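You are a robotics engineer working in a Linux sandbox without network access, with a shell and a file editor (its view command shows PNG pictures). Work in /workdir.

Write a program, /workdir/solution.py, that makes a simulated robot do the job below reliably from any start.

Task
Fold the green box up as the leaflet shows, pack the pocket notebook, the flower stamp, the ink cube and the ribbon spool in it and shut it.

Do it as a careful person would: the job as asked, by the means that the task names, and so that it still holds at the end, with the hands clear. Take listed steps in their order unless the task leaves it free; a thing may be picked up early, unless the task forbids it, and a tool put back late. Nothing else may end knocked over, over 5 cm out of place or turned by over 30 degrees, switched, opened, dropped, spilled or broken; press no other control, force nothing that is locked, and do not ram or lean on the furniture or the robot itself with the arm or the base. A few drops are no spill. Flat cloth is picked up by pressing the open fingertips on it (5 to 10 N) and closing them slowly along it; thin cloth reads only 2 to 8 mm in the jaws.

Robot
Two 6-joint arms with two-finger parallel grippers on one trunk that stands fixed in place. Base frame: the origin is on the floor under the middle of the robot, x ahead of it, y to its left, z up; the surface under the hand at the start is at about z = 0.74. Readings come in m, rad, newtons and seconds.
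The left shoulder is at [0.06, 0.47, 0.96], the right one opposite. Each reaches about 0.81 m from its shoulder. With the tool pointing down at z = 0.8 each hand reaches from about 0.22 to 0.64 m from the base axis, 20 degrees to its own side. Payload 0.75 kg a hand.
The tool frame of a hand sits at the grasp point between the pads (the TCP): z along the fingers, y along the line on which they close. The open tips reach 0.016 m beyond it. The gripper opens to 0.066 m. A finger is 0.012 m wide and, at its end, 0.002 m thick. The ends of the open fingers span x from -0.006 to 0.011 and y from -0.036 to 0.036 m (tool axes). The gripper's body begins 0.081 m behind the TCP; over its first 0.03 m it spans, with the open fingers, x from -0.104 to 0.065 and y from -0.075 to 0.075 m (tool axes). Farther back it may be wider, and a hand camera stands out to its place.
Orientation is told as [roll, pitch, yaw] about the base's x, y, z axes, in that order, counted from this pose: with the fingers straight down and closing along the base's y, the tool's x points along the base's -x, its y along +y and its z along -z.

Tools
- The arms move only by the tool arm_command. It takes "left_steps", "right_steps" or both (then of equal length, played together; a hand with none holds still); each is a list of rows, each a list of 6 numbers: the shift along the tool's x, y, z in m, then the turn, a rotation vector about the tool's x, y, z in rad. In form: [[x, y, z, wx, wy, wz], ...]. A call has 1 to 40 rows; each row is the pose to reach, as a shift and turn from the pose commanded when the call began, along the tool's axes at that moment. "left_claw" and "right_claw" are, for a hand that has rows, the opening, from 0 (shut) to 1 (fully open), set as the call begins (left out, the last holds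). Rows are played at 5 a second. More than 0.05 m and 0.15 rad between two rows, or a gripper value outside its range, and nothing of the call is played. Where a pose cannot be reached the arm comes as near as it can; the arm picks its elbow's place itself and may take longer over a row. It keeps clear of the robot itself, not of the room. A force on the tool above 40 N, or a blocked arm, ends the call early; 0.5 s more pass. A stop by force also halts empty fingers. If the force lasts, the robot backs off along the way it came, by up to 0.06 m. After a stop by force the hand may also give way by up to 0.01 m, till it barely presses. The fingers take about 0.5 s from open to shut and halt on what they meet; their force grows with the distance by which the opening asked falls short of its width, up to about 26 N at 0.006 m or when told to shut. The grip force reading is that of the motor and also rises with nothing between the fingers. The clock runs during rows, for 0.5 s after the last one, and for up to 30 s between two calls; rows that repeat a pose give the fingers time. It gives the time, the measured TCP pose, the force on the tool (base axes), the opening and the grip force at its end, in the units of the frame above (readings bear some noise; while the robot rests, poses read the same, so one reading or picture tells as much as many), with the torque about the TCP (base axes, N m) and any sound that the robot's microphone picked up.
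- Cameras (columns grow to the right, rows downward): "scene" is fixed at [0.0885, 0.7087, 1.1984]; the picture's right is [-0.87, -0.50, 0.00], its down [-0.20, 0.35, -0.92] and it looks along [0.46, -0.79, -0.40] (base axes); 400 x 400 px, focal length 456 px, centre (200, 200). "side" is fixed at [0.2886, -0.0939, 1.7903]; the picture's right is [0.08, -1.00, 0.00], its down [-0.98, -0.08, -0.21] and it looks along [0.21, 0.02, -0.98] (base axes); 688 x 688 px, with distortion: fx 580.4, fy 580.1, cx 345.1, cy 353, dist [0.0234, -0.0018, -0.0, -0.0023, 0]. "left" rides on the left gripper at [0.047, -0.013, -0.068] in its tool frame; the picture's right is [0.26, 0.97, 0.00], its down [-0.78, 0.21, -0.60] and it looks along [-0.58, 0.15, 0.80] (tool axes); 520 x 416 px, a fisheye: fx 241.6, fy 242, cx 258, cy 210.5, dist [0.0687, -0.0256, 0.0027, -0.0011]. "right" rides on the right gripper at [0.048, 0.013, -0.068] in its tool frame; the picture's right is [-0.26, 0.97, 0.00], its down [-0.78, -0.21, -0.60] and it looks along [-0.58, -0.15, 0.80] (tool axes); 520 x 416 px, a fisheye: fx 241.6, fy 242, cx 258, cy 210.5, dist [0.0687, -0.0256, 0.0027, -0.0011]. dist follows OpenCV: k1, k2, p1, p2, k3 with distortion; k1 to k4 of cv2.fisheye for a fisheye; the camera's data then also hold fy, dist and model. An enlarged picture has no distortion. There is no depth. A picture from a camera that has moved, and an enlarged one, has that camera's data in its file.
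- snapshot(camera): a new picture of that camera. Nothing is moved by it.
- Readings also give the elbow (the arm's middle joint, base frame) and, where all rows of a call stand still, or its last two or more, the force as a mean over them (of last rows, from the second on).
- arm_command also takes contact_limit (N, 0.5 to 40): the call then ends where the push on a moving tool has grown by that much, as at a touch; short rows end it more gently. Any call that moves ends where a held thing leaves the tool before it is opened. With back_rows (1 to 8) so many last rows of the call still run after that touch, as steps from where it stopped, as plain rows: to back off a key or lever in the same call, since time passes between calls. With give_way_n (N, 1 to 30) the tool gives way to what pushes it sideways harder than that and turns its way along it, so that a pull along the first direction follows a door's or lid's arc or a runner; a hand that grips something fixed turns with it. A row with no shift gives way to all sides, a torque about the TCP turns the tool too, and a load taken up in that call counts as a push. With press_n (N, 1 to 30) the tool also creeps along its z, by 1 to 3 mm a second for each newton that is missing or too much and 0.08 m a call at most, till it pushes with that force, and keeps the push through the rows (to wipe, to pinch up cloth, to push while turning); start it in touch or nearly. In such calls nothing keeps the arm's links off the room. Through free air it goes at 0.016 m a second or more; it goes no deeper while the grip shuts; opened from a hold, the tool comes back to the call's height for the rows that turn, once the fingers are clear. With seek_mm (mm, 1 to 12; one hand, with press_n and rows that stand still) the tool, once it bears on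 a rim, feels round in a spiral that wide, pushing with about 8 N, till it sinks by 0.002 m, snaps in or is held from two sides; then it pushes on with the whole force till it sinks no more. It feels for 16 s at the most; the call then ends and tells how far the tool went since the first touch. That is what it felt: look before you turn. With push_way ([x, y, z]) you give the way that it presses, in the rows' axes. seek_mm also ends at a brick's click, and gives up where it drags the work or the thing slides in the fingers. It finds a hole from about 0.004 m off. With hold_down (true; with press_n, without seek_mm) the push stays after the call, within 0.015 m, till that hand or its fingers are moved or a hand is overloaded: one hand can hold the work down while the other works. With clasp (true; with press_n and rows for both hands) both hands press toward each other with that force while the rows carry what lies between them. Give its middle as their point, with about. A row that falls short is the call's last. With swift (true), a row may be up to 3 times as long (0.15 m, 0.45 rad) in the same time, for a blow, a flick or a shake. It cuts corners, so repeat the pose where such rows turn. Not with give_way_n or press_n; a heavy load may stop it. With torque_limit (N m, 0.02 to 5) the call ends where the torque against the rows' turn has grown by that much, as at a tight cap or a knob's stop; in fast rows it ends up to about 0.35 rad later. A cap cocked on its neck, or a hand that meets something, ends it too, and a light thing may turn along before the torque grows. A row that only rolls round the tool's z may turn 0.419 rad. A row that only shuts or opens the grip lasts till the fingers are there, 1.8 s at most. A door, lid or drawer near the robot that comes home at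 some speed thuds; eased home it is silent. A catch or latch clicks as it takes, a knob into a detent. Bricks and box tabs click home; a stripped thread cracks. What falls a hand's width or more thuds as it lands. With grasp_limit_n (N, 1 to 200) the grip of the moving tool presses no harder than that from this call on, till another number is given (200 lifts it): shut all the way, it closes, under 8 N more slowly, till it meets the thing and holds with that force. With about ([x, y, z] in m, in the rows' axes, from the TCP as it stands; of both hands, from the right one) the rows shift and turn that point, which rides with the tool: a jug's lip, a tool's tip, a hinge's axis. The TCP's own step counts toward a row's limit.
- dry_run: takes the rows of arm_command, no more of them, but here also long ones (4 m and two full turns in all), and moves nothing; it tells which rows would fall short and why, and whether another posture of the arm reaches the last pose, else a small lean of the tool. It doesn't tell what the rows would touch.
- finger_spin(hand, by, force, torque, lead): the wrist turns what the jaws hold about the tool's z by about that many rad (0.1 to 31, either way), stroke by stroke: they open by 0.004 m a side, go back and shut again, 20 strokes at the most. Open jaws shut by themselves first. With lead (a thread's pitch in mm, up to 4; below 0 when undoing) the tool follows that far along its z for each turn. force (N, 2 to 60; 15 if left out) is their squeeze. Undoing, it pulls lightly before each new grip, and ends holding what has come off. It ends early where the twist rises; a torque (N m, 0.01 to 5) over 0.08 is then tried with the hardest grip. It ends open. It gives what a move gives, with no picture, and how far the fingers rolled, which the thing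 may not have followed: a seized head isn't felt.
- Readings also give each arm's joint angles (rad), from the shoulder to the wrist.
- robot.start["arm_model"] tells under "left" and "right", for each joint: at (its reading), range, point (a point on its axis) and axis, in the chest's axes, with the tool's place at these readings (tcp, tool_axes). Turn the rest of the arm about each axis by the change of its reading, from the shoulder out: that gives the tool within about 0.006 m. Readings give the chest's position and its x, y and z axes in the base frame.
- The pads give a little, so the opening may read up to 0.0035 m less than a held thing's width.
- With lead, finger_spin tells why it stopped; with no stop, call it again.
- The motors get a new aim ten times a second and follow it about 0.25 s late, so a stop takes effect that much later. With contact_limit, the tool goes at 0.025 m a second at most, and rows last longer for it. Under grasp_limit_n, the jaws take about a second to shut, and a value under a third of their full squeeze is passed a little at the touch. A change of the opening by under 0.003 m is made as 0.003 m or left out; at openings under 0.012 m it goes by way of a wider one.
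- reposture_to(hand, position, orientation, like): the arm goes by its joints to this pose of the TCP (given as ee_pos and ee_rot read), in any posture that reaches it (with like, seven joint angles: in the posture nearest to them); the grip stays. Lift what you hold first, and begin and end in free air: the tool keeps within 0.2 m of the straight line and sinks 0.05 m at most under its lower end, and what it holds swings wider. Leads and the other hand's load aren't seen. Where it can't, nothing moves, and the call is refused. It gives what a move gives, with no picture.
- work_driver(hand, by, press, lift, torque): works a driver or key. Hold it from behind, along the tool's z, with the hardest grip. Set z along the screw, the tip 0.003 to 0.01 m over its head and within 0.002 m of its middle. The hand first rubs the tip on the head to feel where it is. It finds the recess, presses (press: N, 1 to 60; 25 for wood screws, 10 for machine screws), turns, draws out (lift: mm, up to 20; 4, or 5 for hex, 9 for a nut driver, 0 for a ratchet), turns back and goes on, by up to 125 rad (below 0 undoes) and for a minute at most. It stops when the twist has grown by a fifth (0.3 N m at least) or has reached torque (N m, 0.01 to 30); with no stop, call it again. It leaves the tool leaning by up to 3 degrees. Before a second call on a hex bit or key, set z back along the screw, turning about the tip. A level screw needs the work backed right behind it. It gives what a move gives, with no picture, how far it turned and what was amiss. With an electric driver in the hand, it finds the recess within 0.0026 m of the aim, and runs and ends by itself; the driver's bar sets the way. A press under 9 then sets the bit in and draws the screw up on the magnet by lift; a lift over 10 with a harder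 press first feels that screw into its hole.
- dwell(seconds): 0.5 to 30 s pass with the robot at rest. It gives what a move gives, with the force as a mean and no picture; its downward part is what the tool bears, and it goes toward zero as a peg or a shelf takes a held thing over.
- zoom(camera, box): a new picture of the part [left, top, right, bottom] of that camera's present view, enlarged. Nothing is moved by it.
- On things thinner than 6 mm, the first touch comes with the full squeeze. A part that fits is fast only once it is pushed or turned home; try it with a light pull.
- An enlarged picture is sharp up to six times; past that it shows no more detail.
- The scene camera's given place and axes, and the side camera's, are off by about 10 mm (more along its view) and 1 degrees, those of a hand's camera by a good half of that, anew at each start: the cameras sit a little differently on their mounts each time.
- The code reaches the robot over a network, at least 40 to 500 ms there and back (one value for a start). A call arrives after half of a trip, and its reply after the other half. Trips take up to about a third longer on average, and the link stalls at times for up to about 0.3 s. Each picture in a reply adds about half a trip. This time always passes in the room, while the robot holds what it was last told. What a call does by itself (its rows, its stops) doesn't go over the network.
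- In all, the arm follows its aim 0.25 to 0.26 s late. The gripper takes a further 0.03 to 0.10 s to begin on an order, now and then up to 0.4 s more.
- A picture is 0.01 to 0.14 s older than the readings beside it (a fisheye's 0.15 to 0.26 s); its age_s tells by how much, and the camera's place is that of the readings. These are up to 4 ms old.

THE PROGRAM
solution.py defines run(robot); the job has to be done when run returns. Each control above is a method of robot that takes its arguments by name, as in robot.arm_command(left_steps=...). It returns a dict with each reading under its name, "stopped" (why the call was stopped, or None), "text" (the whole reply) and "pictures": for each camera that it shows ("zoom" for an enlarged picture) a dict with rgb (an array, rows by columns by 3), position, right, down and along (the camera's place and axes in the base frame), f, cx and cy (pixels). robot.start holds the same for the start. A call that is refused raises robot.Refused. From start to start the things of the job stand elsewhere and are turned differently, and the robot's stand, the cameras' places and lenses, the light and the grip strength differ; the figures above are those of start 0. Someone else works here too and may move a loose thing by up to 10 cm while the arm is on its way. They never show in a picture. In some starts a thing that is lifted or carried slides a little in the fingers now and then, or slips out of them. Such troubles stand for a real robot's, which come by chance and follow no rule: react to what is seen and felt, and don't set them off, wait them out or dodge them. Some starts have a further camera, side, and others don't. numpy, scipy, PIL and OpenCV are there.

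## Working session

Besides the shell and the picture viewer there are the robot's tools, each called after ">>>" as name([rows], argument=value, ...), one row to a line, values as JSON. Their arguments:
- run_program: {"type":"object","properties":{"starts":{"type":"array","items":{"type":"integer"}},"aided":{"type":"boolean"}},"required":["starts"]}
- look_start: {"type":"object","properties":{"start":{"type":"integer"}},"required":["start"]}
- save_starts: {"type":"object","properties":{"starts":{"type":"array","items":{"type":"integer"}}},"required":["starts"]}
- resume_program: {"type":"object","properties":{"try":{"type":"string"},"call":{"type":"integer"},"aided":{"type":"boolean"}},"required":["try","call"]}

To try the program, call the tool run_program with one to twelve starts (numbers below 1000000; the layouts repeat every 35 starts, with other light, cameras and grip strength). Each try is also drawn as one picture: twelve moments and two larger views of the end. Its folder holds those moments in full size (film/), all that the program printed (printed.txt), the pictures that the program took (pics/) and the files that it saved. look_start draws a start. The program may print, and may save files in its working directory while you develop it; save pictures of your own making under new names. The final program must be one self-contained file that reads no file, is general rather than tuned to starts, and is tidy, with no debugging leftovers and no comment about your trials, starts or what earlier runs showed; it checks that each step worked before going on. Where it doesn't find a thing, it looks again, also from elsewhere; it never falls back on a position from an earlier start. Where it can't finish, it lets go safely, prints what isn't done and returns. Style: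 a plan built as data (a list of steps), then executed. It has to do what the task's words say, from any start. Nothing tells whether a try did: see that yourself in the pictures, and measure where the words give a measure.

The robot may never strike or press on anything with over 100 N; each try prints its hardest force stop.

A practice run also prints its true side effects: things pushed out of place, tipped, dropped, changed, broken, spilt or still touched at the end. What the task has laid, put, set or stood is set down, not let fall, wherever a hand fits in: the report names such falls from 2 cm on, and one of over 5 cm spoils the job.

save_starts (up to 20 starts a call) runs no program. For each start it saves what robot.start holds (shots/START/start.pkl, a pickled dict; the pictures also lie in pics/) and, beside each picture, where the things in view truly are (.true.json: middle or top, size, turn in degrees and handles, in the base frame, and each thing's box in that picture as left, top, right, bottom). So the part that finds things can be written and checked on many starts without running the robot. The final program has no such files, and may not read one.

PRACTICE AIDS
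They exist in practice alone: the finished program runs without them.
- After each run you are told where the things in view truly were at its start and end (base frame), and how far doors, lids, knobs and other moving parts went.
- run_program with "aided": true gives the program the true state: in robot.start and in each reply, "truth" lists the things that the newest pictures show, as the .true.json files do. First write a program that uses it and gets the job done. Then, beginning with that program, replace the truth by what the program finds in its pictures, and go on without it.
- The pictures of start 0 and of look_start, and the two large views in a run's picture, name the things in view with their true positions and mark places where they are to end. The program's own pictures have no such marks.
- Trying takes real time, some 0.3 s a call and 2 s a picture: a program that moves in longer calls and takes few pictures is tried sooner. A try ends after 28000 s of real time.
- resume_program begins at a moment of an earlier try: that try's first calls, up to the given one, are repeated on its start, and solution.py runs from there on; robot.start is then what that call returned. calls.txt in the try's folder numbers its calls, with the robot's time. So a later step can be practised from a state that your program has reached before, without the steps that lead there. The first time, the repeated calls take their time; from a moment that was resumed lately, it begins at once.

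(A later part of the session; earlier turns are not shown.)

```bash
cd /workdir; cat src/f_fold.py
```

```text
# ---------------------------------------------------------------- folding

CREASE_MOMENT = 1.28  # N mm for each mm of a yielding crease
KEPT = 0.6            # the share of a fold that the card keeps once it has been held there
DOUBLE_WALL = 11.5    # the most that the jaws read on the rolled front wall
FRONT = [*FRONT_WALLS, "left front ear", "right front ear", "base"]
HOLDING = {"base": [(x, y) for x in (-40, 0, 40) for y in (-55, 0, 55)],
           "lid": [(x, y) for x in (-45, -20, 20, 45) for y in (15, 45, 75)]}


def resting(T):
    """The pose lifted so that the lowest corner of the fingertips is where their middle was."""
    return raised(T, T[2, 3] - carry(T, SHUT_FINGERS)[:, 2].min())


class Folder(Watcher):
    """Folds the panels."""

    def __init__(self, robot):
        super().__init__(robot)
        self.aims, self.last_sense = {}, {}

    def approach(self, hand, T, width):
        self.travel(hand, T, width)
        self.anchor(hand)

    def press(self, hand, T, force):
        self.move(hand, T, step=2, push=-3 * Z)
        self.stay(hand, 3, push=-0.6 * force * Z)
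        self.stay(hand, 3, push=-force * Z)

    def let_up(self, hand, height=75):
        self.ease(hand, hand.at(hand.goal), hold=2)
        self.move(hand, raised(hand.at(hand.goal), height), step=20)

    def holds(self, hand, panel, spots, boxes, other):
        """The ways to press on one of the spots of a lying panel: from above it, down on it."""
        def path(hand, spot, lean, spin, bearing):
            T = resting(leaning(hand, carry(self.box.pressed().panel(panel), [*spot, CARD / 2]), lean, spin, bearing))
            return [raised(T, 75), T]

        return self.choices([hand], path, 0, [panel], lambda spot, lean, spin, bearing: 0.004 * lean, boxes, other=other,
                            spot=spots, lean=(10, 20, 30, 40), spin=range(0, 360, 45), bearing=(-30, 0, 30))

    def hold_down(self, hold, check=True):
        hand = self.choose([hold]).hand
        above, down = hand.at(hold.postures)
        self.approach(hand, above, 0)
        if check:
            self.check_box(hand)
        self.move(hand, raised(down, 5), step=20)
        self.settle(hand, 2, 2)
        self.press(hand, down, 16)

    def with_holder(self, work, panel, spots, boxes):
        """Picks one of the ways to work, and lets the other hand press on a panel clear of it."""
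        pairs = []
        for hand in {self.other(way.hand) for way in work}:
            ways = [way for way in work if way.hand is not hand][:30]
            with suppress(Trouble):
                holds = self.holds(hand, panel, spots, boxes, False)[:400]
                holder = hand.balls(np.array([hold.postures[1] for hold in holds])[:, None], 0)
                for way in ways:
                    if pairs and way.score + holds[0].score <= max(pair[0] for pair in pairs):
                        break
                    gaps = ball_gap(holder, way.hand.balls(way.postures, 14)).min(-1)
                    scores = way.score + np.array([hold.score for hold in holds]) + 2 * np.minimum(gaps / 25 - 1, 0)
                    i = np.argmax(np.where(gaps > 3, scores, -99))
                    if gaps[i] > 3:
                        pairs.append((scores[i], way, holds[i], gaps[i]))
        if not pairs:
            raise Trouble("the two hands do not fit together at the box")
        _, way, hold, gap = max(pairs, key=lambda pair: pair[0])
        self.worst = min(self.worst, gap / 25)
        self.park(self.choose([way]).hand)
        self.hold_down(hold)
        return way

    def pinch(self, hand, grip, length, angle, dip):
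        """Presses one fingertip down behind a crease, closes the other on the panel's edge and rolls it up."""
        def at(roll, width, up=CARD / 2):
            return grip(-7, up + 0.02 * max(roll, 0), roll, width)

        span = length * cos(angle)
        dip = -1 if angle > 4 else dip
        self.move(hand, at(dip, span + 12, 7), width=span + 12)
        self.settle(hand)
        self.press(hand, at(dip, span + 12), 25)
        inward = unit(grip(-1, 0)[:3, 3] - grip(0, 0)[:3, 3])
        self.stay(hand, 4, width=span - 10, grasp_limit_n=10, push=4 * inward - min(25, 54 - hand.force[2]) * Z)
        held = np.clip(hand.width, span - 3, span + 7)
        self.move(hand, *[at(roll, held - 0.05 * roll)
                          for roll in (*np.linspace(dip, 1, 7)[1:], 2, 3.5, 5, 6.5, 8, *range(10, 35, 2))])
        last = 46 if self.gripping(hand, span - 5, OPEN) else 34
        self.move(hand, at(last, held - 2.3), swing=2, push=2 * inward - 20 * Z, hold=8)
        self.ease(hand, at(last, held - 2.3, 4), hold=2)
        self.move(hand, at(last, held - 2.3, 18), at(last - 6, held, 30), width=span + 15, step=8)

    def start_fold(self, name):
        """Brings a flat panel off the table; returns the hand and its way of gripping."""
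        def path(hand, along, lean, flip):
            grip = jaws(self.box.pressed().crease(name), along, lean, flip)
            return [grip(-9, 80, 0, 58), *[grip(-9, 1.5, roll, 58) for roll in (-3, 20, 46)], grip(0, 32), grip(-14, 29, 26)]

        panels = [name, "inner wall"] if name == "wall top" else [name]
        length = LENGTH[name] + sum(LENGTH[n] - 2.8 for n in panels[1:])
        spots = full_height(name, (-30, -15, 0, 15, 30, 40)) if len(panels) == 1 else (-15, 0, 15)
        way = self.choose(self.choices(self.hands, path, 50, [*panels, PANELS[name].parent, "base"],
                                       lambda along, lean, flip: 0.012 * abs(lean) + 0.001 * abs(along), other=False,
                                       along=spots, lean=LEANS, flip=(0, 1)))
        hand = way.hand
        if inset(self.table, carry(self.box.crease(name), [way.options["along"], length, 0])) < 12:
            raise Trouble(f"the {name} hangs over the table's edge")
        self.park(self.other(hand))
        self.approach(hand, way.postures[0], OPEN)
        self.check_box(hand)
        for dip in (-2.4, -3, -1.6, -3.6, None):
            angle = sum(self.box.angle[n] for n in panels)
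            if angle > 15:
                return hand, way.options
            if dip is None:
                raise Trouble(f"the {name} does not come off the table")
            grip = jaws(self.box.pressed().crease(name), **way.options)
            self.pinch(hand, grip, length, max(angle, 0), dip)
            self.move(hand, grip(-9, 70, 0, 58), width=OPEN, swing=7)
            self.box.angle[panels[-1]] = 25
            self.check_fingertip(hand, grip, name, panels[-1])

    def check_fingertip(self, hand, grip, name, folded):
        """Reads a pinched crease. If the card hangs on the fingertip, sets it down and pulls the finger out of it."""
        before = self.box
        with suppress(Trouble):
            self.read_box(self.box_views([hand]), [folded], 30)
            if self.box.crease(name)[2, 3] < before.crease(name)[2, 3] + 25:
                return
        self.box, panel = before, "lid" if "lid" in name else "base"
        self.move(hand, grip(-7, 2, 3, OPEN), step=8)
        hold = min(self.holds(self.other(hand), panel, HOLDING[panel], None, True),
                   key=lambda hold: np.linalg.norm((hold.hand.at(hold.postures[1]) - hand.at())[:3, 3]) / 150 - hold.score)
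        self.hold_down(hold, check=False)
        self.move(hand, grip(-7, 30, 3, OPEN), step=3)
        self.move(hand, grip(-7, 70, 0, OPEN))
        self.let_up(hold.hand)
        raise Trouble("the card clung to a fingertip")

    def stand_up(self, name):
        """Gets a panel's edge off the table, closes the jaws on it, which stands it up, and leans it inward."""
        hand, options = self.start_fold(name)
        grip, length, angle = jaws(self.box.pressed().crease(name), **options), LENGTH[name], self.box.angle[name]
        span, rise = length * cos(angle), length * sin(angle)
        height = min(length - rise + 2, length - 8)

        def at(lean):
            return grip(height * cos(lean), height * sin(lean), lean - 90)

        self.move(hand, grip(-6, 12, -2, span + 18), width=span + 18)
        self.move(hand, grip(-2, 2.5, -2, span + 10), step=5)
        self.settle(hand)
        self.stay(hand, 2, width=span + 10, push=-3 * Z)
        self.stay(hand, 4, width=0, grasp_limit_n=15)
        self.move(hand, *[grip((length - rise / sin(t) / 2) * cos(t), length * sin(t) - rise + 2)
                          for t in np.linspace(angle, 90, 12)], hold=2)
        self.move(hand, *map(at, np.linspace(90, 114, 4)), width=0, grasp_limit_n=200, push=-3 * Z, hold=25)
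        self.ease(hand, *map(at, np.linspace(114, 88, 4)))
        self.move(hand, grip(-3, height, 0, 30), width=30, hold=2)
        self.box.angle[name] = 65
        self.move(hand, grip(-3, 85, 0, 30), step=20)

    def overfold(self, name, goal):
        """Which way and how far to push a panel for it to rest at goal, allowing for what the last push gave."""
        short, sense = goal - self.box.angle[name], self.last_sense.pop(name, 0)
        if sense and abs(short) < 16:
            self.aims[name, sense] = min(self.aims[name, sense] + short * (1.4 if sense > 0 else 1), 168)
        sense = 1 if short > 0 else -1
        return sense, self.aims.setdefault((name, sense), goal / KEPT + 1 if sense > 0 else goal + 2)

    def sweep(self, name, goal, at, out, back, width, cost, **options):
        """Pushes a panel along the poses at(hand, angle, face) and holds it there, so that it comes to rest at goal."""
        crease, start = self.box.pressed().crease(name), self.box.angle[name]
        sense, over = self.overfold(name, goal)
        holder = "lid" if "lid" in name else "base"

        def path(hand, **mix):
            first = at(hand, start - 16 * sense, -sense, **mix)
            return [raised(first, 60), first, *[at(hand, angle, -sense, **mix) for angle in np.linspace(start, over, 4)[1:]]]

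        ways = self.choices(self.hands, path, width(over), [name, PANELS[name].parent], cost, other=False, **options)
        way = self.with_holder(ways, holder, HOLDING[holder], [self.box, self.box.folded({name: over})])
        hand = way.hand

        def poses(angles):
            return [at(hand, angle, -sense, **way.options) for angle in angles]

        self.approach(hand, way.postures[0], width(start - 16 * sense))
        self.move(hand, *poses([start - 16 * sense]), step=15)
        self.settle(hand, 2, 2)
        load = CREASE_MOMENT * BREADTH[name] / out * (sense > 0)
        angles = np.linspace(start, over, int(abs(over - start) / 6) + 2)
        for stretch in filter(len, [angles[angles < 0], *np.array_split(angles[angles >= 0], 4), *[[over]] * 6]):
            ahead = sense * (crease @ turn(0, stretch[-1]))[:3, 2]
            self.move(hand, *poses(stretch), width=width(stretch[0]), swing=7, push=load * ahead, hold=len(stretch) == 1)
            lag = self.miss(hand) @ ahead
            if lag > 14:
                raise Trouble(f"the {name} is stuck")
            if stretch[-1] == over and lag < 0.8:
                break
            load = np.clip(load + 0.6 * lag / hand.give(ahead), -3, 18)
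        self.wait(10)
        self.ease(hand, *poses(np.linspace(over, goal - sense * back, 10)), swing=7)
        self.box.angle[name], self.last_sense[name] = goal, sense
        self.let_up(hand, 60)
        self.let_up(self.other(hand))

    def lay_over(self, name, goal):
        """Over-folds a standing panel with the shut fingertips, or pushes it back if it leans in too far.

        Till the panel leans inward, the fingers ride along with its edge, on which they would not slide.
        """
        crease, out = self.box.pressed().crease(name), LENGTH[name] - 10

        def at(hand, angle, face, along, lean, twist):
            axes = leaning(hand, crease[:3, 3], lean, 0)
            axes = axes @ turn(2, heading(inverse(axes) @ crease) - 90 + twist)
            panel, steep = [crease @ turn(0, a) for a in (angle, max(angle, 105) if face < 0 else angle)]
            return pose(LENGTH[name] * (panel - steep)[:3, 1]) @ touching(steep, name, along, out, axes, face)

        self.sweep(name, goal, at, out, -28 if goal > self.box.angle[name] else 10, lambda angle: 0,
                   lambda along, lean, twist: 0.006 * lean + 0.002 * abs(along) + 0.006 * abs(wrap(twist, 180)),
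                   along=full_height(name, (-40, -20, 0, 20, 40)), lean=(0, 10, 20, 30), twist=range(0, 360, 30))
        self.box.angle.update({ear: min(self.box.angle[ear], -42) for ear in CARRIED[name][1:] if self.box.angle[ear] < 20})

    def turn_ear(self, name, goal):
        """Turns an ear in between the jaws, pushing low on it and down so that its side keeps its angle."""
        crease, out = self.box.crease(name), LENGTH[name] - 8

        def width(angle):
            return 36 if angle < 0 else 10

        def at(hand, angle, face, lean, flip):
            push = (crease @ turn(0, np.clip(angle, 0, 135)))[:3, 2]
            late = np.clip((angle - 70) / 70, 0, 1)
            down = unit(leaning(hand, crease[:3, 3], lean, 0)[:3, 2] + 0.2 * late * push)
            x = unit(np.cross(push, down))
            axes = np.stack([x, np.cross(down, x), down], 1)
            place = carry(crease @ turn(0, angle), [-(3 + 4 * late) * np.sign(crease[2, 0]), out, face * CARD / 2])
            return pose(place - face * axes[:, 1] * width(angle) / 2, axes) @ turn(2, 180 * flip)

        self.sweep(name, goal, at, out, 4, width, lambda lean, flip: 0.02 * lean, lean=(0, 5, 10, 15, 20), flip=(0, 1))

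    def lift_front(self):
        self.let_up(self.start_fold("wall top")[0], 20)

    def front_point(self, name, out, wall, top=0, inner=0):
        """A point on the outer face of a front panel, out from and above the front crease."""
        box = self.box.folded({"front wall": wall, "wall top": top, "inner wall": inner})
        return carry(inverse(box.crease("front wall")) @ box.panel(name), [0, out, -CARD / 2])[1:]

    def front_way(self, keys, spots, lean=LEANS, flip=(0, 1)):
        def path(hand, **mix):
            return [T for stretch in keys(**mix) for T, _ in (stretch[0], stretch[-1])]

        ways = self.choices(self.hands, path, 40, FRONT, lambda lean, flip: 0.008 * abs(lean), other=False, lean=lean, flip=flip)
        way = self.with_holder(ways, "base", [(x, y) for x in spots for y in (45, 62)], [self.box])
        return way.hand, keys(**way.options)

    def outer_finger(self, lean, flip, along=0):
        grip = jaws(self.box.crease("front wall"), along, lean, flip)
        return lambda point, roll, width: (grip(*(point - width * np.array([cos(roll), sin(roll)])), roll, width), width)

    def raise_front(self):
        """Lifts the front wall with the outer finger and bends its upper part in over the ears."""
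        top, inner = self.box.angle["wall top"] + 9, self.box.angle["inner wall"] + 18

        def keys(lean, flip):
            at = self.outer_finger(lean, flip)
            under = [at(np.array(point), -45, 50) for point in ((112, 70), (112, 6), (112, 3), (92, 3))]
            rise = [at(self.front_point("inner wall", 36, wall, top, inner), -45, 50) for wall in np.linspace(0, 90, 12)]
            over = [at(self.front_point("inner wall", 34, wall, 18, bend), -45 + 0.3 * (bend - inner), 50)
                    for wall, bend in zip((89, 84, 79, 76, 75, 75, 75, 75), np.linspace(inner, 104, 8))]
            return under, rise[:4], rise[4:8], rise[8:], over[:4], over[4:]

        hand, (under, *stretches) = self.front_way(keys, (-30, 0, 30))
        under = [T for T, _ in under]
        self.approach(hand, under[0], 50)
        self.move(hand, under[1], step=15)
        self.settle(hand)
        self.move(hand, *under[2:], step=5)
        for stretch in stretches:
            self.move(hand, *[T for T, _ in stretch])
            self.correct(hand)
        self.settle(hand)
        self.wait(10)
        self.ease(hand, *[T for T, _ in stretches[-1][::-1]], raised(stretches[-2][0][0], 15))
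        self.move(hand, hand.at(hand.goal) @ shift(0, 0, -45), step=15)
        self.box.angle.update({"front wall": 50, "wall top": 7, "inner wall": 60})
        self.let_up(self.other(hand))

    def roll_front(self):
        """Backs the front wall near one end with one finger, rolls the inner wall down with the other and locks it."""
        wall, end = self.box.angle["front wall"], -self.box.side()

        def keys(lean, flip):
            at = self.outer_finger(lean, flip, 45 * end)
            first = self.front_point("front wall", 38, wall - 10)
            come = [at(first + back, -45, OPEN) for back in (45, 0)]
            rise = [at(self.front_point("front wall", 38 - 4 * share, wall + share * (90 - wall)), -45 - 17 * share, OPEN)
                    for share in np.linspace(0, 1, 6)]
            down = [at(self.front_point("front wall", 30, 90), -56, width) for width in (66, 60, 54)]
            for way, top, height in ((160, 8, 30), (180, 12, 30), (200, 16, 29), (215, 18, 27), (230, 18, 24),
                                     (245, 25, 21), (255, 50, 19)):
                back = self.front_point("front wall", height, 90)
                span = back - self.front_point("inner wall", 33, 90, top, way - 90 - top)
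                down.append(at(back, np.degrees(np.arctan2(span[1], span[0])), np.hypot(*span)))
            return come, rise, down + [at(self.front_point("front wall", 19, 90), 0, 9)]

        hand, (come, rise, down) = self.front_way(keys, [-36 * end], lean=[15 * end], flip=[int(end > 0)])
        inward = -self.box.crease("front wall")[:3, 1]
        self.approach(hand, come[0][0], OPEN)
        self.move(hand, come[1][0])
        self.settle(hand)
        self.move(hand, *[T for T, _ in rise], push=7 * inward, hold=2)
        self.box.angle["front wall"], self.clicks = 90, 0
        for (T, _), (_, width) in zip(down[1:], down):
            self.move(hand, T, width=width, step=4, swing=3, hold=1, grasp_limit_n=200,
                      push=(2 + 5 * np.clip(width / 20 - 1, 0, 1)) * inward - 6 * (width < 46) * Z)
        self.stay(hand, 7, width=0, push=-12 * Z)
        self.seat_inner_wall(hand, down[-1][0])
        self.box.angle.update({"wall top": 84, "inner wall": 96, "left front ear": 90, "right front ear": 90})
        self.let_up(self.other(hand))
        self.lock_front(hand, end)

    def seat_inner_wall(self, hand, clamped):
        """Where the tabs catch on the floor, rolls the shut jaws outward, so that the inner one draws them up."""
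        axis = self.box.crease("front wall")[:3, 0]
        for roll in (-6, -12, -18, -24, 0):
            if roll and self.gripping(hand, 5, DOUBLE_WALL):
                continue
            rolled = pose(clamped[:3, 3], Rotation.from_rotvec(np.radians(roll) * axis).as_matrix() @ clamped[:3, :3])
            self.move(hand, rolled, push=(5 if roll else -12) * Z, hold=3)
        self.wait(4)
        if not self.gripping(hand, 5, DOUBLE_WALL + 1):
            raise Trouble("the inner wall does not come down")

    def lock_front(self, clamp, end):
        """Presses on the clamped wall's top till the tabs click home, with a finger's flank well behind its thin tip."""
        self.stay(clamp, 6, width=0, grasp_limit_n=7, push=-4 * Z)
        hand, crease = self.other(clamp), self.box.crease("front wall")
        crease = crease @ shift(0, (inverse(crease) @ clamp.at())[1, 3], 0)

        def path(hand, along, lean, swing, flip):
            flank = crease @ shift(along, -7.5, 49) @ turn(2, swing) @ turn(0, lean)
            T = flank @ shift(0, 10.7, -20) @ turn(0, 180) @ turn(2, 180 * flip)
            return [raised(T, 60), T]

        way = self.choose(self.choices([hand], path, 0, FRONT, lambda along, lean, swing, flip: 0.02 * (65 - lean), room=12,
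                                       along=-end * np.array([25, 35, 45]), lean=(60, 65), swing=(-10, 0, 10), flip=(0, 1)))
        above, down = path(hand, **way.options)
        self.approach(hand, above, 0)
        self.move(hand, raised(down, 12))
        self.settle(hand)
        self.move(hand, down, step=2, push=-3 * Z)
        for force in (10, 16, 20, 23, 26, 28, 30, 32, 34):
            self.stay(hand, 4, push=-force * Z)
            if np.linalg.norm(hand.force) > (31 if self.clicks >= 2 else 35):
                break
        self.wait(10)
        self.let_up(hand, 50)
        self.ease(clamp, clamp.at(clamp.goal), width=24, hold=3)
        self.let_up(clamp)
```

```bash
cd /workdir; cat src/g_lid.py src/h_pack.py
```

```text
# ---------------------------------------------------------------- the lid

Hold = namedtuple("Hold", "hand wall above down")


class Closer(Folder):
    """Raises and shuts the lid."""

    def lid_hands(self):
        """The hand on the side of the lid and the other one."""
        return self.hands[::self.box.side()]

    def lid_ways(self, hand, boxes, name, out, first=None):
        """The ways to push the lid through the states of the boxes, with the fingertips so far out on a panel."""
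        def path(hand, along, lean, swing, spin):
            axes = self.box.place @ turn(2, swing) @ turn(0, -lean) @ DOWN @ turn(2, spin)
            return ([pose(carry(self.box.place, [along, *first]), axes[:3, :3])] if first else []) + [
                touching(box.panel(name), name, along, out, axes) for box in boxes]

        return self.choices([hand], path, 0, ["lid", "lid flap"],
                            lambda along, lean, swing, spin: 0.005 * abs(swing) + 0.004 * abs(along),
                            stages=boxes[:1] * bool(first) + boxes, other=False, room=15,
                            along=(-25, 0, 25), lean=(40, 48), swing=range(-45, 46, 15), spin=range(0, 360, 45))

    def clear_of(self, ways, width, work):
        """Chooses the best of the ways that keeps clear of the other hand's way of working."""
        others = work.hand.balls(work.postures, 0)
        gaps = [ball_gap(way.hand.balls(way.postures[:, None], width), others).min() for way in ways]
        ways = [way._replace(score=min(way.score, gap / 20)) for way, gap in zip(ways, gaps) if gap > 3]
        if not ways:
            raise Trouble("no hand can hold the box")
        return self.choose(sorted(ways, key=lambda way: -way.score))

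    def front_hold(self, hand, box, work):
        """The best way for a hand to clamp the front wall."""
        def path(hand, along, lean, flip):
            T = jaws(self.box.crease("front wall"), along, lean, flip)(-3, 28)
            return [T @ shift(0, 0, -55), T]

        ways = self.choices([hand], path, 24, FRONT, lambda along, lean, flip: 0.005 * abs(lean) + 0.008 * abs(along), [box],
                            other=False, room=15, along=range(-40, 41, 10), lean=(-30, -15, 0, 15, 30), flip=(0, 1))
        return Hold(hand, "front wall", *hand.at(self.clear_of(ways, 24, work).postures))

    def from_front(self, lean, swing, spin):
        """The axes of a hand that points at the box from before its front wall."""
        return self.box.place @ turn(2, swing) @ turn(0, lean) @ DOWN @ turn(2, spin)

    def pin_front(self, hand, boxes, work):
        """Holds the box down with a finger's flank on the top of its front wall."""
        top = self.box.folded({"front wall": 90, "wall top": 90}).panel("wall top")

        def path(hand, **options):
            T = touching(top, "wall top", 0, 24, self.from_front(**options))
            return [raised(T, 25) @ shift(0, 0, -45), raised(T, 9), T]

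        ways = self.choices([hand], path, 0, FRONT, lambda lean, swing, spin: 0.005 * abs(swing) + 0.01 * (55 - lean), boxes,
                            other=False, room=15, lean=(45, 55), swing=(-40, -20, 0, 20, 40), spin=range(0, 360, 45))
        away, above, down = hand.at(self.clear_of(ways, 0, work).postures)
        self.park(work.hand)
        self.approach(hand, away, 0)
        self.check_box(hand)
        self.move(hand, above)
        self.settle(hand, 2, 2)
        self.press(hand, down, 10)
        return above, away

    def take_hold(self, hold):
        """Clamps a wall; the front wall only lightly, since a hard grip eases its tabs out."""
        self.park(self.other(hold.hand))
        self.approach(hold.hand, hold.above, 24)
        self.check_box(hold.hand)
        self.move(hold.hand, hold.down)
        self.settle(hold.hand)
        self.stay(hold.hand, 6, width=0, grasp_limit_n=11 if hold.wall in FRONT else 200)
        if not self.gripping(hold.hand, 0.8, 13):
            raise Trouble("the jaws missed the wall")

    def drop_hold(self, hold):
        self.ease(hold.hand, hold.down, width=24, hold=2, grasp_limit_n=200)
        self.move(hold.hand, hold.above)

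    def raise_back(self, angle):
        """Lifts the box by its front wall to get under the lid, then pushes the back wall up to the angle."""
        hand, holder = self.lid_hands()
        folds = [(12, 3), (20, 6), (30, 10), *[(wall, 14) for wall in np.linspace(45, angle, 4)]]
        boxes = [self.box.folded({"back wall": wall, "lid": lid}) for wall, lid in folds]
        last = "lid" if self.box.angle["lid flap"] > 45 else "lid flap"
        way = self.choose(self.lid_ways(hand, boxes, last, LENGTH[last] - 23, (CREASE[last][1, 3] + LENGTH[last] - 16, 18)))
        hold = self.front_hold(holder, boxes[-1], way)
        under, *sweep = hand.at(way.postures)
        behind = pose(50 * self.box.place[:3, 1])
        self.take_hold(hold)
        self.move(holder, raised(hold.down, 75))
        self.approach(hand, raised(behind @ under, 90), 0)
        self.move(hand, behind @ under, under)
        self.move_both({holder: [hold.down], hand: [sweep[0]]}, {holder: -5 * Z}, step=6)
        self.move(hand, *sweep[1:])
        self.wait(10)
        self.move(hand, *sweep[-2:2:-1], behind @ sweep[3])
        self.box.angle.update({"back wall": angle / 2 - 2, "lid": 2})
        self.drop_hold(hold)

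    def lay_back(self):
        """Presses the raised lid back on the table, where its wings and flap can be folded."""
        hand, holder = self.lid_hands()
        boxes = [self.box.folded({name: share * self.box.angle[name] for name in LID}) for share in np.linspace(1, 0, 6)]

        def path(hand, along, lean, spin):
            axes = leaning(hand, carry(self.box.place, [along, 200, 0]), lean, spin)
            poses = [touching(box.panel("lid"), "lid", along, 70, axes, 1) for box in boxes]
            return [raised(poses[0], 50), *poses]

        way = self.choose(self.choices([hand], path, 0, LID, lambda along, lean, spin: 0.01 * abs(lean) + 0.003 * abs(along),
                                       stages=boxes[:1] + boxes, other=False, room=15,
                                       along=(-25, 0, 25), lean=(-10, 0, 10, 20), spin=range(0, 360, 45)))
        above, *down = hand.at(way.postures)
        way_out = self.pin_front(holder, boxes[:1], way)
        self.approach(hand, above, 0)
        self.move(hand, *down, step=8)
        self.press(hand, down[-1], 8)
        self.wait(10)
        self.box.angle.update(boxes[-1].angle)
        self.let_up(hand)
        self.ease(holder, *way_out, step=8)

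    def lid_at(self, hand, angle):
        """The pose straight below the hand in which it holds the lid at an angle."""
        T = hand.at(hand.goal)
        panel = self.box.folded({"back wall": 90, "lid": angle}).panel("lid")
        fingers = carry(inverse(panel) @ T, SHUT_FINGERS)
        return raised(T, (-CARD / 2 - fingers[fingers[:, 1] < LENGTH["lid"], 2].max()) / panel[2, 2])

    def lower_lid(self, hand, angle, force):
        """Takes the lid down in short stretches and makes sure that it follows."""
        start = self.box.angle["lid"]
        hand.trim = np.zeros(6)
        for self.box.angle["lid"] in np.linspace(start, angle, int(abs(angle - start) / 6) + 2)[1:]:
            self.move(hand, self.lid_at(hand, self.box.angle["lid"]), step=4, push=-force * Z)
            if self.miss(hand)[2] < -13:
                raise Trouble("the lid catches on a wall")
        self.keep_still(hand)

    def tuck_flap(self, hand, holder):
        """Pushes the flap in past the front wall while the lid comes down on it; farther in if it lands on the wall."""
        lid = self.box.angle["lid"]
        flap = inverse(self.box.place) @ self.box.folded({"lid flap": 90}).panel("lid flap")
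        height = max(carry(flap, [0, LENGTH["lid flap"], 0])[2] + 13, 72)

        def path(hand, **options):
            return [pose(carry(self.box.place, [0, y, height + up]), self.from_front(**options)[:3, :3])
                    for y, up in ((-125, 22), (-98, 0), (-66, 0), (-64, -11))]

        way = self.choose(self.choices([holder], path, 0, [*FRONT, "lid", "lid flap"],
                                       lambda lean, swing, spin: 0.005 * abs(swing), room=15, lean=(50, 60),
                                       swing=(-40, -20, 0, 20, 40), spin=range(0, 360, 45)))
        away, before, pushed, low = holder.at(way.postures)
        inward = self.box.place[:3, 1]
        self.approach(holder, away, 0)
        self.move(holder, before)
        self.settle(holder)
        for farther in (0, 5, 10):
            self.move_both({hand: [self.lid_at(hand, lid)], holder: [pose(farther * inward) @ pushed]},
                           {hand: np.zeros(3), holder: 5 * inward}, step=3)
            self.settle(holder)
            self.move_both({hand: [self.lid_at(hand, 80)], holder: [pose(farther * inward) @ low]}, {hand: -2 * Z},
                           step=2, hold=2)
            if self.miss(hand)[2] > -3.5:
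                break
        else:
            raise Trouble("the flap does not go in")
        self.ease(holder, before, away)

    def shut_lid(self):
        """Swings the lid over while the other hand holds the box, tucks the flap in and presses the lid home."""
        hand, holder = self.lid_hands()
        wall, lid = self.box.angle["back wall"], self.box.angle["lid"]
        end = max(48, lid + 3)
        folds = zip((wall - 12, wall, (wall + 90) / 2, 90, 90, 90), lid + (end - lid) * np.array([0, 0, 0.1, 0.2, 0.6, 1]))
        boxes = [self.box.folded(dict(zip(LID, fold))) for fold in folds]
        way = self.choose(self.lid_ways(hand, boxes, "lid", 115))
        sweep = hand.at(way.postures)
        way_out = self.pin_front(holder, boxes[-1:], way)
        self.approach(hand, sweep[0], 0)
        self.move(hand, *sweep[1:])
        self.keep_still(hand)
        self.box.angle.update(boxes[-1].angle)
        self.ease(holder, *way_out, step=8)
        self.park(holder)
        self.lower_lid(hand, 70, 1.5)
        self.look(["lid", "lid flap"], [holder])
        self.tuck_flap(hand, holder)
        self.box.angle.update({"lid": 80, "lid flap": 100})
        self.park(holder)
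        self.lower_lid(hand, 90, 6)
        self.press(hand, self.lid_at(hand, 90), 16)
        self.wait(10)
        self.box.angle.update({"lid": 90, "lid flap": 90})
        self.let_up(hand, 100)
        self.wait(10)


# ---------------------------------------------------------------- moving things and the box

GRIP_HEIGHT = 6.0
CREEP = 0.2  # the share of their way by which fingertips slide on card that they drag
WALLS = ["front wall", "left side", "right side"]
INSIDE = np.array([(-77, -64), (77, -64), (77, 75), (-77, 75)], float)


def between(A, B, share, yaw):
    """Level poses on the straight way from A to B, turning by yaw."""
    share = np.asarray(share, float)
    return pose(A[:3, 3] + share[..., None] * (B - A)[:3, 3], about(2, np.radians(heading(A) + share * yaw)))


def outline(name, place):
    return carry(place, np.c_[footprint(name), np.zeros(len(footprint(name)))])


def hull_balls(name, places):
    """Small spheres on the faces of a thing in each of the places."""
    half = THINGS[name].size / 2 - 4
    points = grid(*[np.linspace(-half[i], half[i], int(half[i] / 8) + 2) for i in (0, 1)], 4).reshape(-1, 3)
    if THINGS[name].corners > 4:
        points[:, :2] *= np.minimum(1, half[0] / (np.hypot(*points[:, :2].T) + 1e-9))[:, None]
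    return points @ np.swapaxes(places[..., :3, :3], -1, -2) + places[..., None, :3, 3], np.full(len(points), 4.0)


class Packer(Closer):
    """Slides the box, and carries the things."""

    def in_box(self, name):
        return name in self.things and inset(INSIDE, outline(name, inverse(self.box.place) @ self.things[name])).min() > 0

    def gap_round(self, name, places, but=()):
        """The free room round a thing in each of the places."""
        balls = hull_balls(name, places)
        return np.min([block_gap(block, *balls) for block in self.obstacles() if block.name not in (name, *but)], 0)

    def grips(self, name, goals, release):
        """The ways to take a thing by its sides and to put it at one of the goals, opening by release there."""
        kind, place = THINGS[name], self.things[name]

        def path(hand, goal, side, lean, flip):
            grip = shift(0, 0, GRIP_HEIGHT) @ turn(2, 90) @ turn(1, lean) @ DOWN @ turn(2, 180 * flip)
            ends = place @ turn(2, side) @ grip, goals[goal] @ grip
            return [ends[0] @ shift(0, 0, -95), ends[0], ends[1], ends[1] @ shift(0, 0, -70)]

        ways = []
        for hand in self.hands:
            mixes = [dict(goal=goal, side=side, lean=lean, flip=flip) for goal in range(len(goals))
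                     for side in range(0, 360, kind.period) for lean in LEANS for flip in (0, 1)]
            q = hand.solve(np.array([path(hand, **mix) for mix in mixes]))
            margin = np.minimum(hand.margin(q[:, :2]), hand.margin(q[:, 2:]))
            for i in np.flatnonzero(margin > 0):
                ways.append(Choice(min(margin[i] / 0.2, 1) - 0.012 * abs(mixes[i]["lean"]) - 0.01 * mixes[i]["goal"]
                                   - 0.04 * np.abs(q[i, 1] - q[i, 2]).max(), hand, mixes[i], q[i]))
        found = []
        for way in sorted(ways, key=lambda way: -way.score)[:300]:
            rooms = [self.clearance(way.hand, q, min(kind.size[0] + more, OPEN), [name, "base"], None, False).min()
                     for q, more in ((way.postures[:2], 22), (way.postures[2:], release))]
            if min(rooms) > 0:
                found.append(way._replace(score=way.score + min(min(rooms) / 8 - 1, 0)))
            if found and max(other.score for other in found) >= way.score:
                break
        if not found:
            raise Trouble(f"no grip takes the {name} where it belongs")
        return sorted(found, key=lambda way: -way.score)

    def see_thing(self, hand, name):
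        """Looks at a thing from the hand; returns how far it lies from where it was expected."""
        known = self.things[name]
        area = [(known[i, 3] - 170, known[i, 3] + 170) for i in (0, 1)]
        if self.note_things([self.view(hand.name)], [name], area, 1.0):
            self.seek([name])
            return np.inf
        yaw = wrap(heading(self.things[name]) - heading(known), THINGS[name].period) * (THINGS[name].corners <= 4)
        self.things[name] = pose(self.things[name][:3, 3], known[:3, :3]) @ turn(2, yaw)
        return np.linalg.norm((self.things[name] - known)[:2, 3]) + abs(yaw)

    def carry_way(self, hand, name, grip, start, goal):
        """Level poses for a held thing from start to goal, as low over the table as they can be."""
        heights, found = np.array([14, 36, 62, 90, 125, 160, 195, 230]), []
        corners = [[carry(self.box.place, [side * x, y, 0]) for y in ys]
                   for side in (-1, 1) for x in (120, 165) for ys in ((0,), (120,), (300, 60))]
        for vias, extra in itertools.product([[]] + corners, (0, 360, -360)):
            stops = np.array([start[:3, 3], *vias, goal[:3, 3]])
            gone = np.r_[0, np.linalg.norm(np.diff(stops, axis=0), axis=1).cumsum()]
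            yaw = wrap(heading(goal) - heading(start)) + extra
            share = np.linspace(0, 1, int(max(gone[-1] / 20, abs(yaw) / 8)) + 3)
            level = between(start, goal, np.clip(share / 0.8, 0, 1), yaw)
            level[:, :2, 3] = np.stack([np.interp(share * gone[-1], gone, stops[:, i]) for i in (0, 1)], 1)
            if hand.margin(np.r_[[hand.goal], hand.solve(level @ grip)]) <= 0:
                continue
            poses = pose(heights[:, None] * Z)[:, None] @ level
            q = hand.solve(poses @ grip)
            free = ((self.gap_round(name, poses) > 8) & (hand.margin(q[..., None, :]) > 0)
                    & (self.clearance(hand, q, hand.width, []) > 6))
            free[:2, [0, -1]] |= free[2, [0, -1]]
            lifts = np.pad(free.argmax(0), 2, mode="edge")
            lifts = sliding_window_view(lifts, 5).max(1)
            if free[lifts, np.arange(len(level))].all():
                falls = heights[lifts] + 400 * (inset(self.table, level[:, :3, 3]) < 15)
                found.append((np.maximum(falls, 25).sum(), list(poses[lifts, np.arange(len(level))])))
        if not found:
            raise Trouble(f"no free way for the {name}")
        return min(found, key=lambda way: way[0])[1]

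    def set_down(self, hand, T, release):
        """Lowers the load till it rests, lets it go and draws the fingers back."""
        self.move(hand, T, step=3, push=-2 * Z, hold=2)
        hand.load = None
        self.ease(hand, T, width=min(hand.width + release + 1.5, OPEN), hold=3, grasp_limit_n=200)
        self.move(hand, T @ shift(0, 0, -70), step=8)

    def put(self, name, goals, release):
        """Takes a thing to one of the goals."""
        size = THINGS[name].size
        for _ in range(4):
            way = self.choose(self.grips(name, goals, release))
            hand, known = way.hand, self.things[name]
            self.park(self.other(hand))
            self.approach(hand, way.postures[0], OPEN)
            if self.see_thing(hand, name) < 12:
                break
        else:
            raise Trouble(f"the {name} keeps moving")
        start, goal = self.things[name] @ turn(2, way.options["side"]), goals[way.options["goal"]]
        grip = inverse(known @ turn(2, way.options["side"])) @ hand.at(way.postures[1])
        self.move(hand, start @ grip @ shift(0, 0, -size[2] - 4), width=min(size[0] + 22, OPEN), step=15)
        self.settle(hand)
        self.move(hand, start @ grip, step=4, hold=1)
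        if hand.at()[2, 3] - (start @ grip)[2, 3] > size[2] - GRIP_HEIGHT - 5:
            raise Trouble(f"a finger came down on the {name}")
        self.settle(hand, 2, 2)
        self.stay(hand, 6, width=0, grasp_limit_n=22)
        if not self.gripping(hand, size[0] - 6, size[0] + 4):
            raise Trouble(f"the jaws missed the {name}")
        hand.load = name
        del self.things[name]
        poses = self.carry_way(hand, name, grip, start, goal)
        self.move(hand, *[T @ grip for T in poses], step=20, swing=8)
        if not self.gripping(hand, size[0] - 6, size[0] + 6):
            raise Trouble(f"the {name} slipped out")
        self.settle(hand)
        self.move(hand, raised(goal @ grip, 8), step=8)
        self.settle(hand, 2)
        self.set_down(hand, goal @ grip, release)
        self.things[name] = goal
        self.see_thing(hand, name)

    def pack(self, name):
        slot = THINGS[name].slot
        goals = [self.box.place @ shift(x - slot[0, 3], 0, 0) @ slot for x in np.unique(slot[0, 3] * np.array([1, -1, 1.1, -1.1]))]
        gaps = np.array([self.gap_round(name, goal, ["base"]) for goal in goals])
        if gaps.max() < 0:
            raise Trouble(f"the {name}'s place in the box is taken")
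        self.put(name, list(itertools.compress(goals, gaps >= min(gaps.max(), 6))), 7)

    def put_aside(self, name):
        """Takes a thing out of the way, to a free place far out at its side of the table."""
        side, radius = np.sign(self.things[name][1, 3]), np.linalg.norm(footprint(name), axis=1).max()
        spots = grid(np.arange(240, 600, 20), side * np.arange(320, 600, 20), TABLE).reshape(-1, 3)
        gaps = np.minimum(*[self.gap_round(name, pose(spots) @ turn(2, yaw)) for yaw in (0, 90)])
        costs = np.linalg.norm((spots[:, :2] - (390, 500 * side)) * (0.5, 1), axis=1) - 2 * np.minimum(gaps, 50)
        free = np.flatnonzero((inset(self.table, spots) > radius + 15) & (gaps > 25))
        if not len(free):
            raise Trouble(f"there is no room to put the {name} aside")
        self.put(name, [pose(spots[i]) @ turn(2, yaw) for i in sorted(free, key=costs.item)[:3] for yaw in (0, 90)], 16)

    def drag(self, boxes):
        """Presses a hand on each end of the lying box and takes it through the places of the boxes."""
        first, last = boxes[0].place, boxes[-1].place
        boxes = [*boxes, self.box.moved(between(first, last, 1 + CREEP, wrap(heading(last) - heading(first))))]

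        def path(hand, spot, lean, spin):
            poses = [resting(leaning(hand, carry(box.place, [0, spot, CARD / 2]), lean, spin)) for box in boxes]
            return [raised(poses[0], 75), *poses, raised(poses[-1], 75)]

        def on_table(spots):
            return [y for y in spots if inset(self.table, np.array([carry(box.place, [0, y, 0]) for box in boxes])).min() > 30]

        creep = 1.5 * CREEP * (inverse(first) @ last)[1, 3]
        front = (-160 - min(creep, 0), -100, -50, 0) if self.box.angle["inner wall"] < 3 else (0, 50)
        back = (305 - 45 * (self.box.angle["lid flap"] > 3) - max(creep, 0), 205, 160)
        ways = [self.choices([hand], path, 0, [*FRONT, "lid", "lid flap"],
                             lambda spot, lean, spin: 0.006 * lean + 0.002 * abs(spot - spots[0]),
                             stages=[boxes[0], *boxes, boxes[-1]], other=False,
                             spot=on_table(spots), lean=(10, 20, 30, 40), spin=range(0, 360, 45))[:12]
                for hand, spots in zip(self.lid_hands(), (back, front))]
        pair = max(itertools.product(*ways), key=lambda pair: sum(way.score for way in pair) + min(
            ball_gap(*[way.hand.balls(way.postures, 0) for way in pair]).min() / 15, 3))
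        paths = {way.hand: path(self.choose([way]).hand, **way.options) for way in pair}
        self.park()
        for hand, poses in paths.items():
            self.approach(hand, poses[0], 0)
        self.check_box(hand)
        for hand, poses in paths.items():
            self.move(hand, raised(poses[1], 5), step=20)
            self.press(hand, poses[1], 9)
        self.move_both({hand: poses[2:-1] for hand, poses in paths.items()},
                       {hand: 8 * unit((poses[-2] - poses[1])[:3, 3]) - 9 * Z for hand, poses in paths.items()}, hold=2)
        self.box.place = last
        for hand in paths:
            self.let_up(hand)

    def tow_ways(self, boxes):
        """The ways to clamp a standing wall and to take the box through the places of the boxes."""
        def path(hand, wall, along, lean, flip):
            poses = [jaws(box.crease(wall), along, lean, flip)(-3 * (wall in FRONT), 30) for box in boxes]
            return [poses[0] @ shift(0, 0, -55), *poses, poses[-1] @ shift(0, 0, -55)]

        with suppress(Trouble):
            return self.choices(self.hands, path, 18, FRONT + WALLS,
                                lambda wall, along, lean, flip: 0.008 * abs(lean) + 0.001 * abs(along) + 0.2 * (wall in FRONT),
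                                stages=[boxes[0], *boxes, boxes[-1]], other=False, room=12,
                                wall=[name for name in WALLS if 84 < self.box.angle[name] < 102],
                                along=(-30, 0, 30), lean=(-30, -15, 0, 15, 30), flip=(0, 1))

    def tow(self, way, goal):
        above, down, *along, away = way.hand.at(way.postures)
        self.take_hold(Hold(way.hand, way.options["wall"], above, down))
        self.move(way.hand, *[raised(T, 1.5) for T in along], step=8, swing=2, hold=2)
        self.settle(way.hand, 1, 3)
        self.box.place = goal
        self.drop_hold(Hold(way.hand, way.options["wall"], away, along[-1]))

    def slide(self, goal):
        """Moves the box, with what is in it, along the table."""
        start, packed = self.box.place, list(filter(self.in_box, self.things))
        boxes = [self.box.moved(place) for place in between(start, goal, np.linspace(0, 1, 7), wrap(heading(goal) - heading(start)))]
        gaps = [self.leaflet_gap(box) for box in boxes]
        if min(gaps) < min(gaps[0] - 2, 12):
            raise Trouble("the box would touch the leaflet")
        self.brush_past(boxes, set(self.things) - set(packed))
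        inside = {name: self.things.pop(name) for name in packed}
        try:
            ways, lying = self.tow_ways(boxes), self.box.angle["back wall"] < 12
            if ways and (ways[0].score > 0.3 or not lying):
                self.tow(self.choose(ways), goal)
            elif lying:
                self.drag(boxes)
            else:
                raise Trouble("no hand can tow the box")
        finally:
            self.things.update({name: self.box.place @ inverse(start) @ place for name, place in inside.items()})

    def leaflet_gap(self, box):
        return block_gap(self.leaflet, np.concatenate([carry(box.panel(name), OUTLINE[name]) for name in PANELS]), 0)

    def brush_past(self, boxes, names):
        for name in names:
            balls = hull_balls(name, self.things[name])
            if min(block_gap(block, *balls) for box in boxes for block in box.blocks()) < 14:
                self.in_the_way(name)

    def in_the_way(self, name):
        raise Trouble(f"the {name} is in the way")
```

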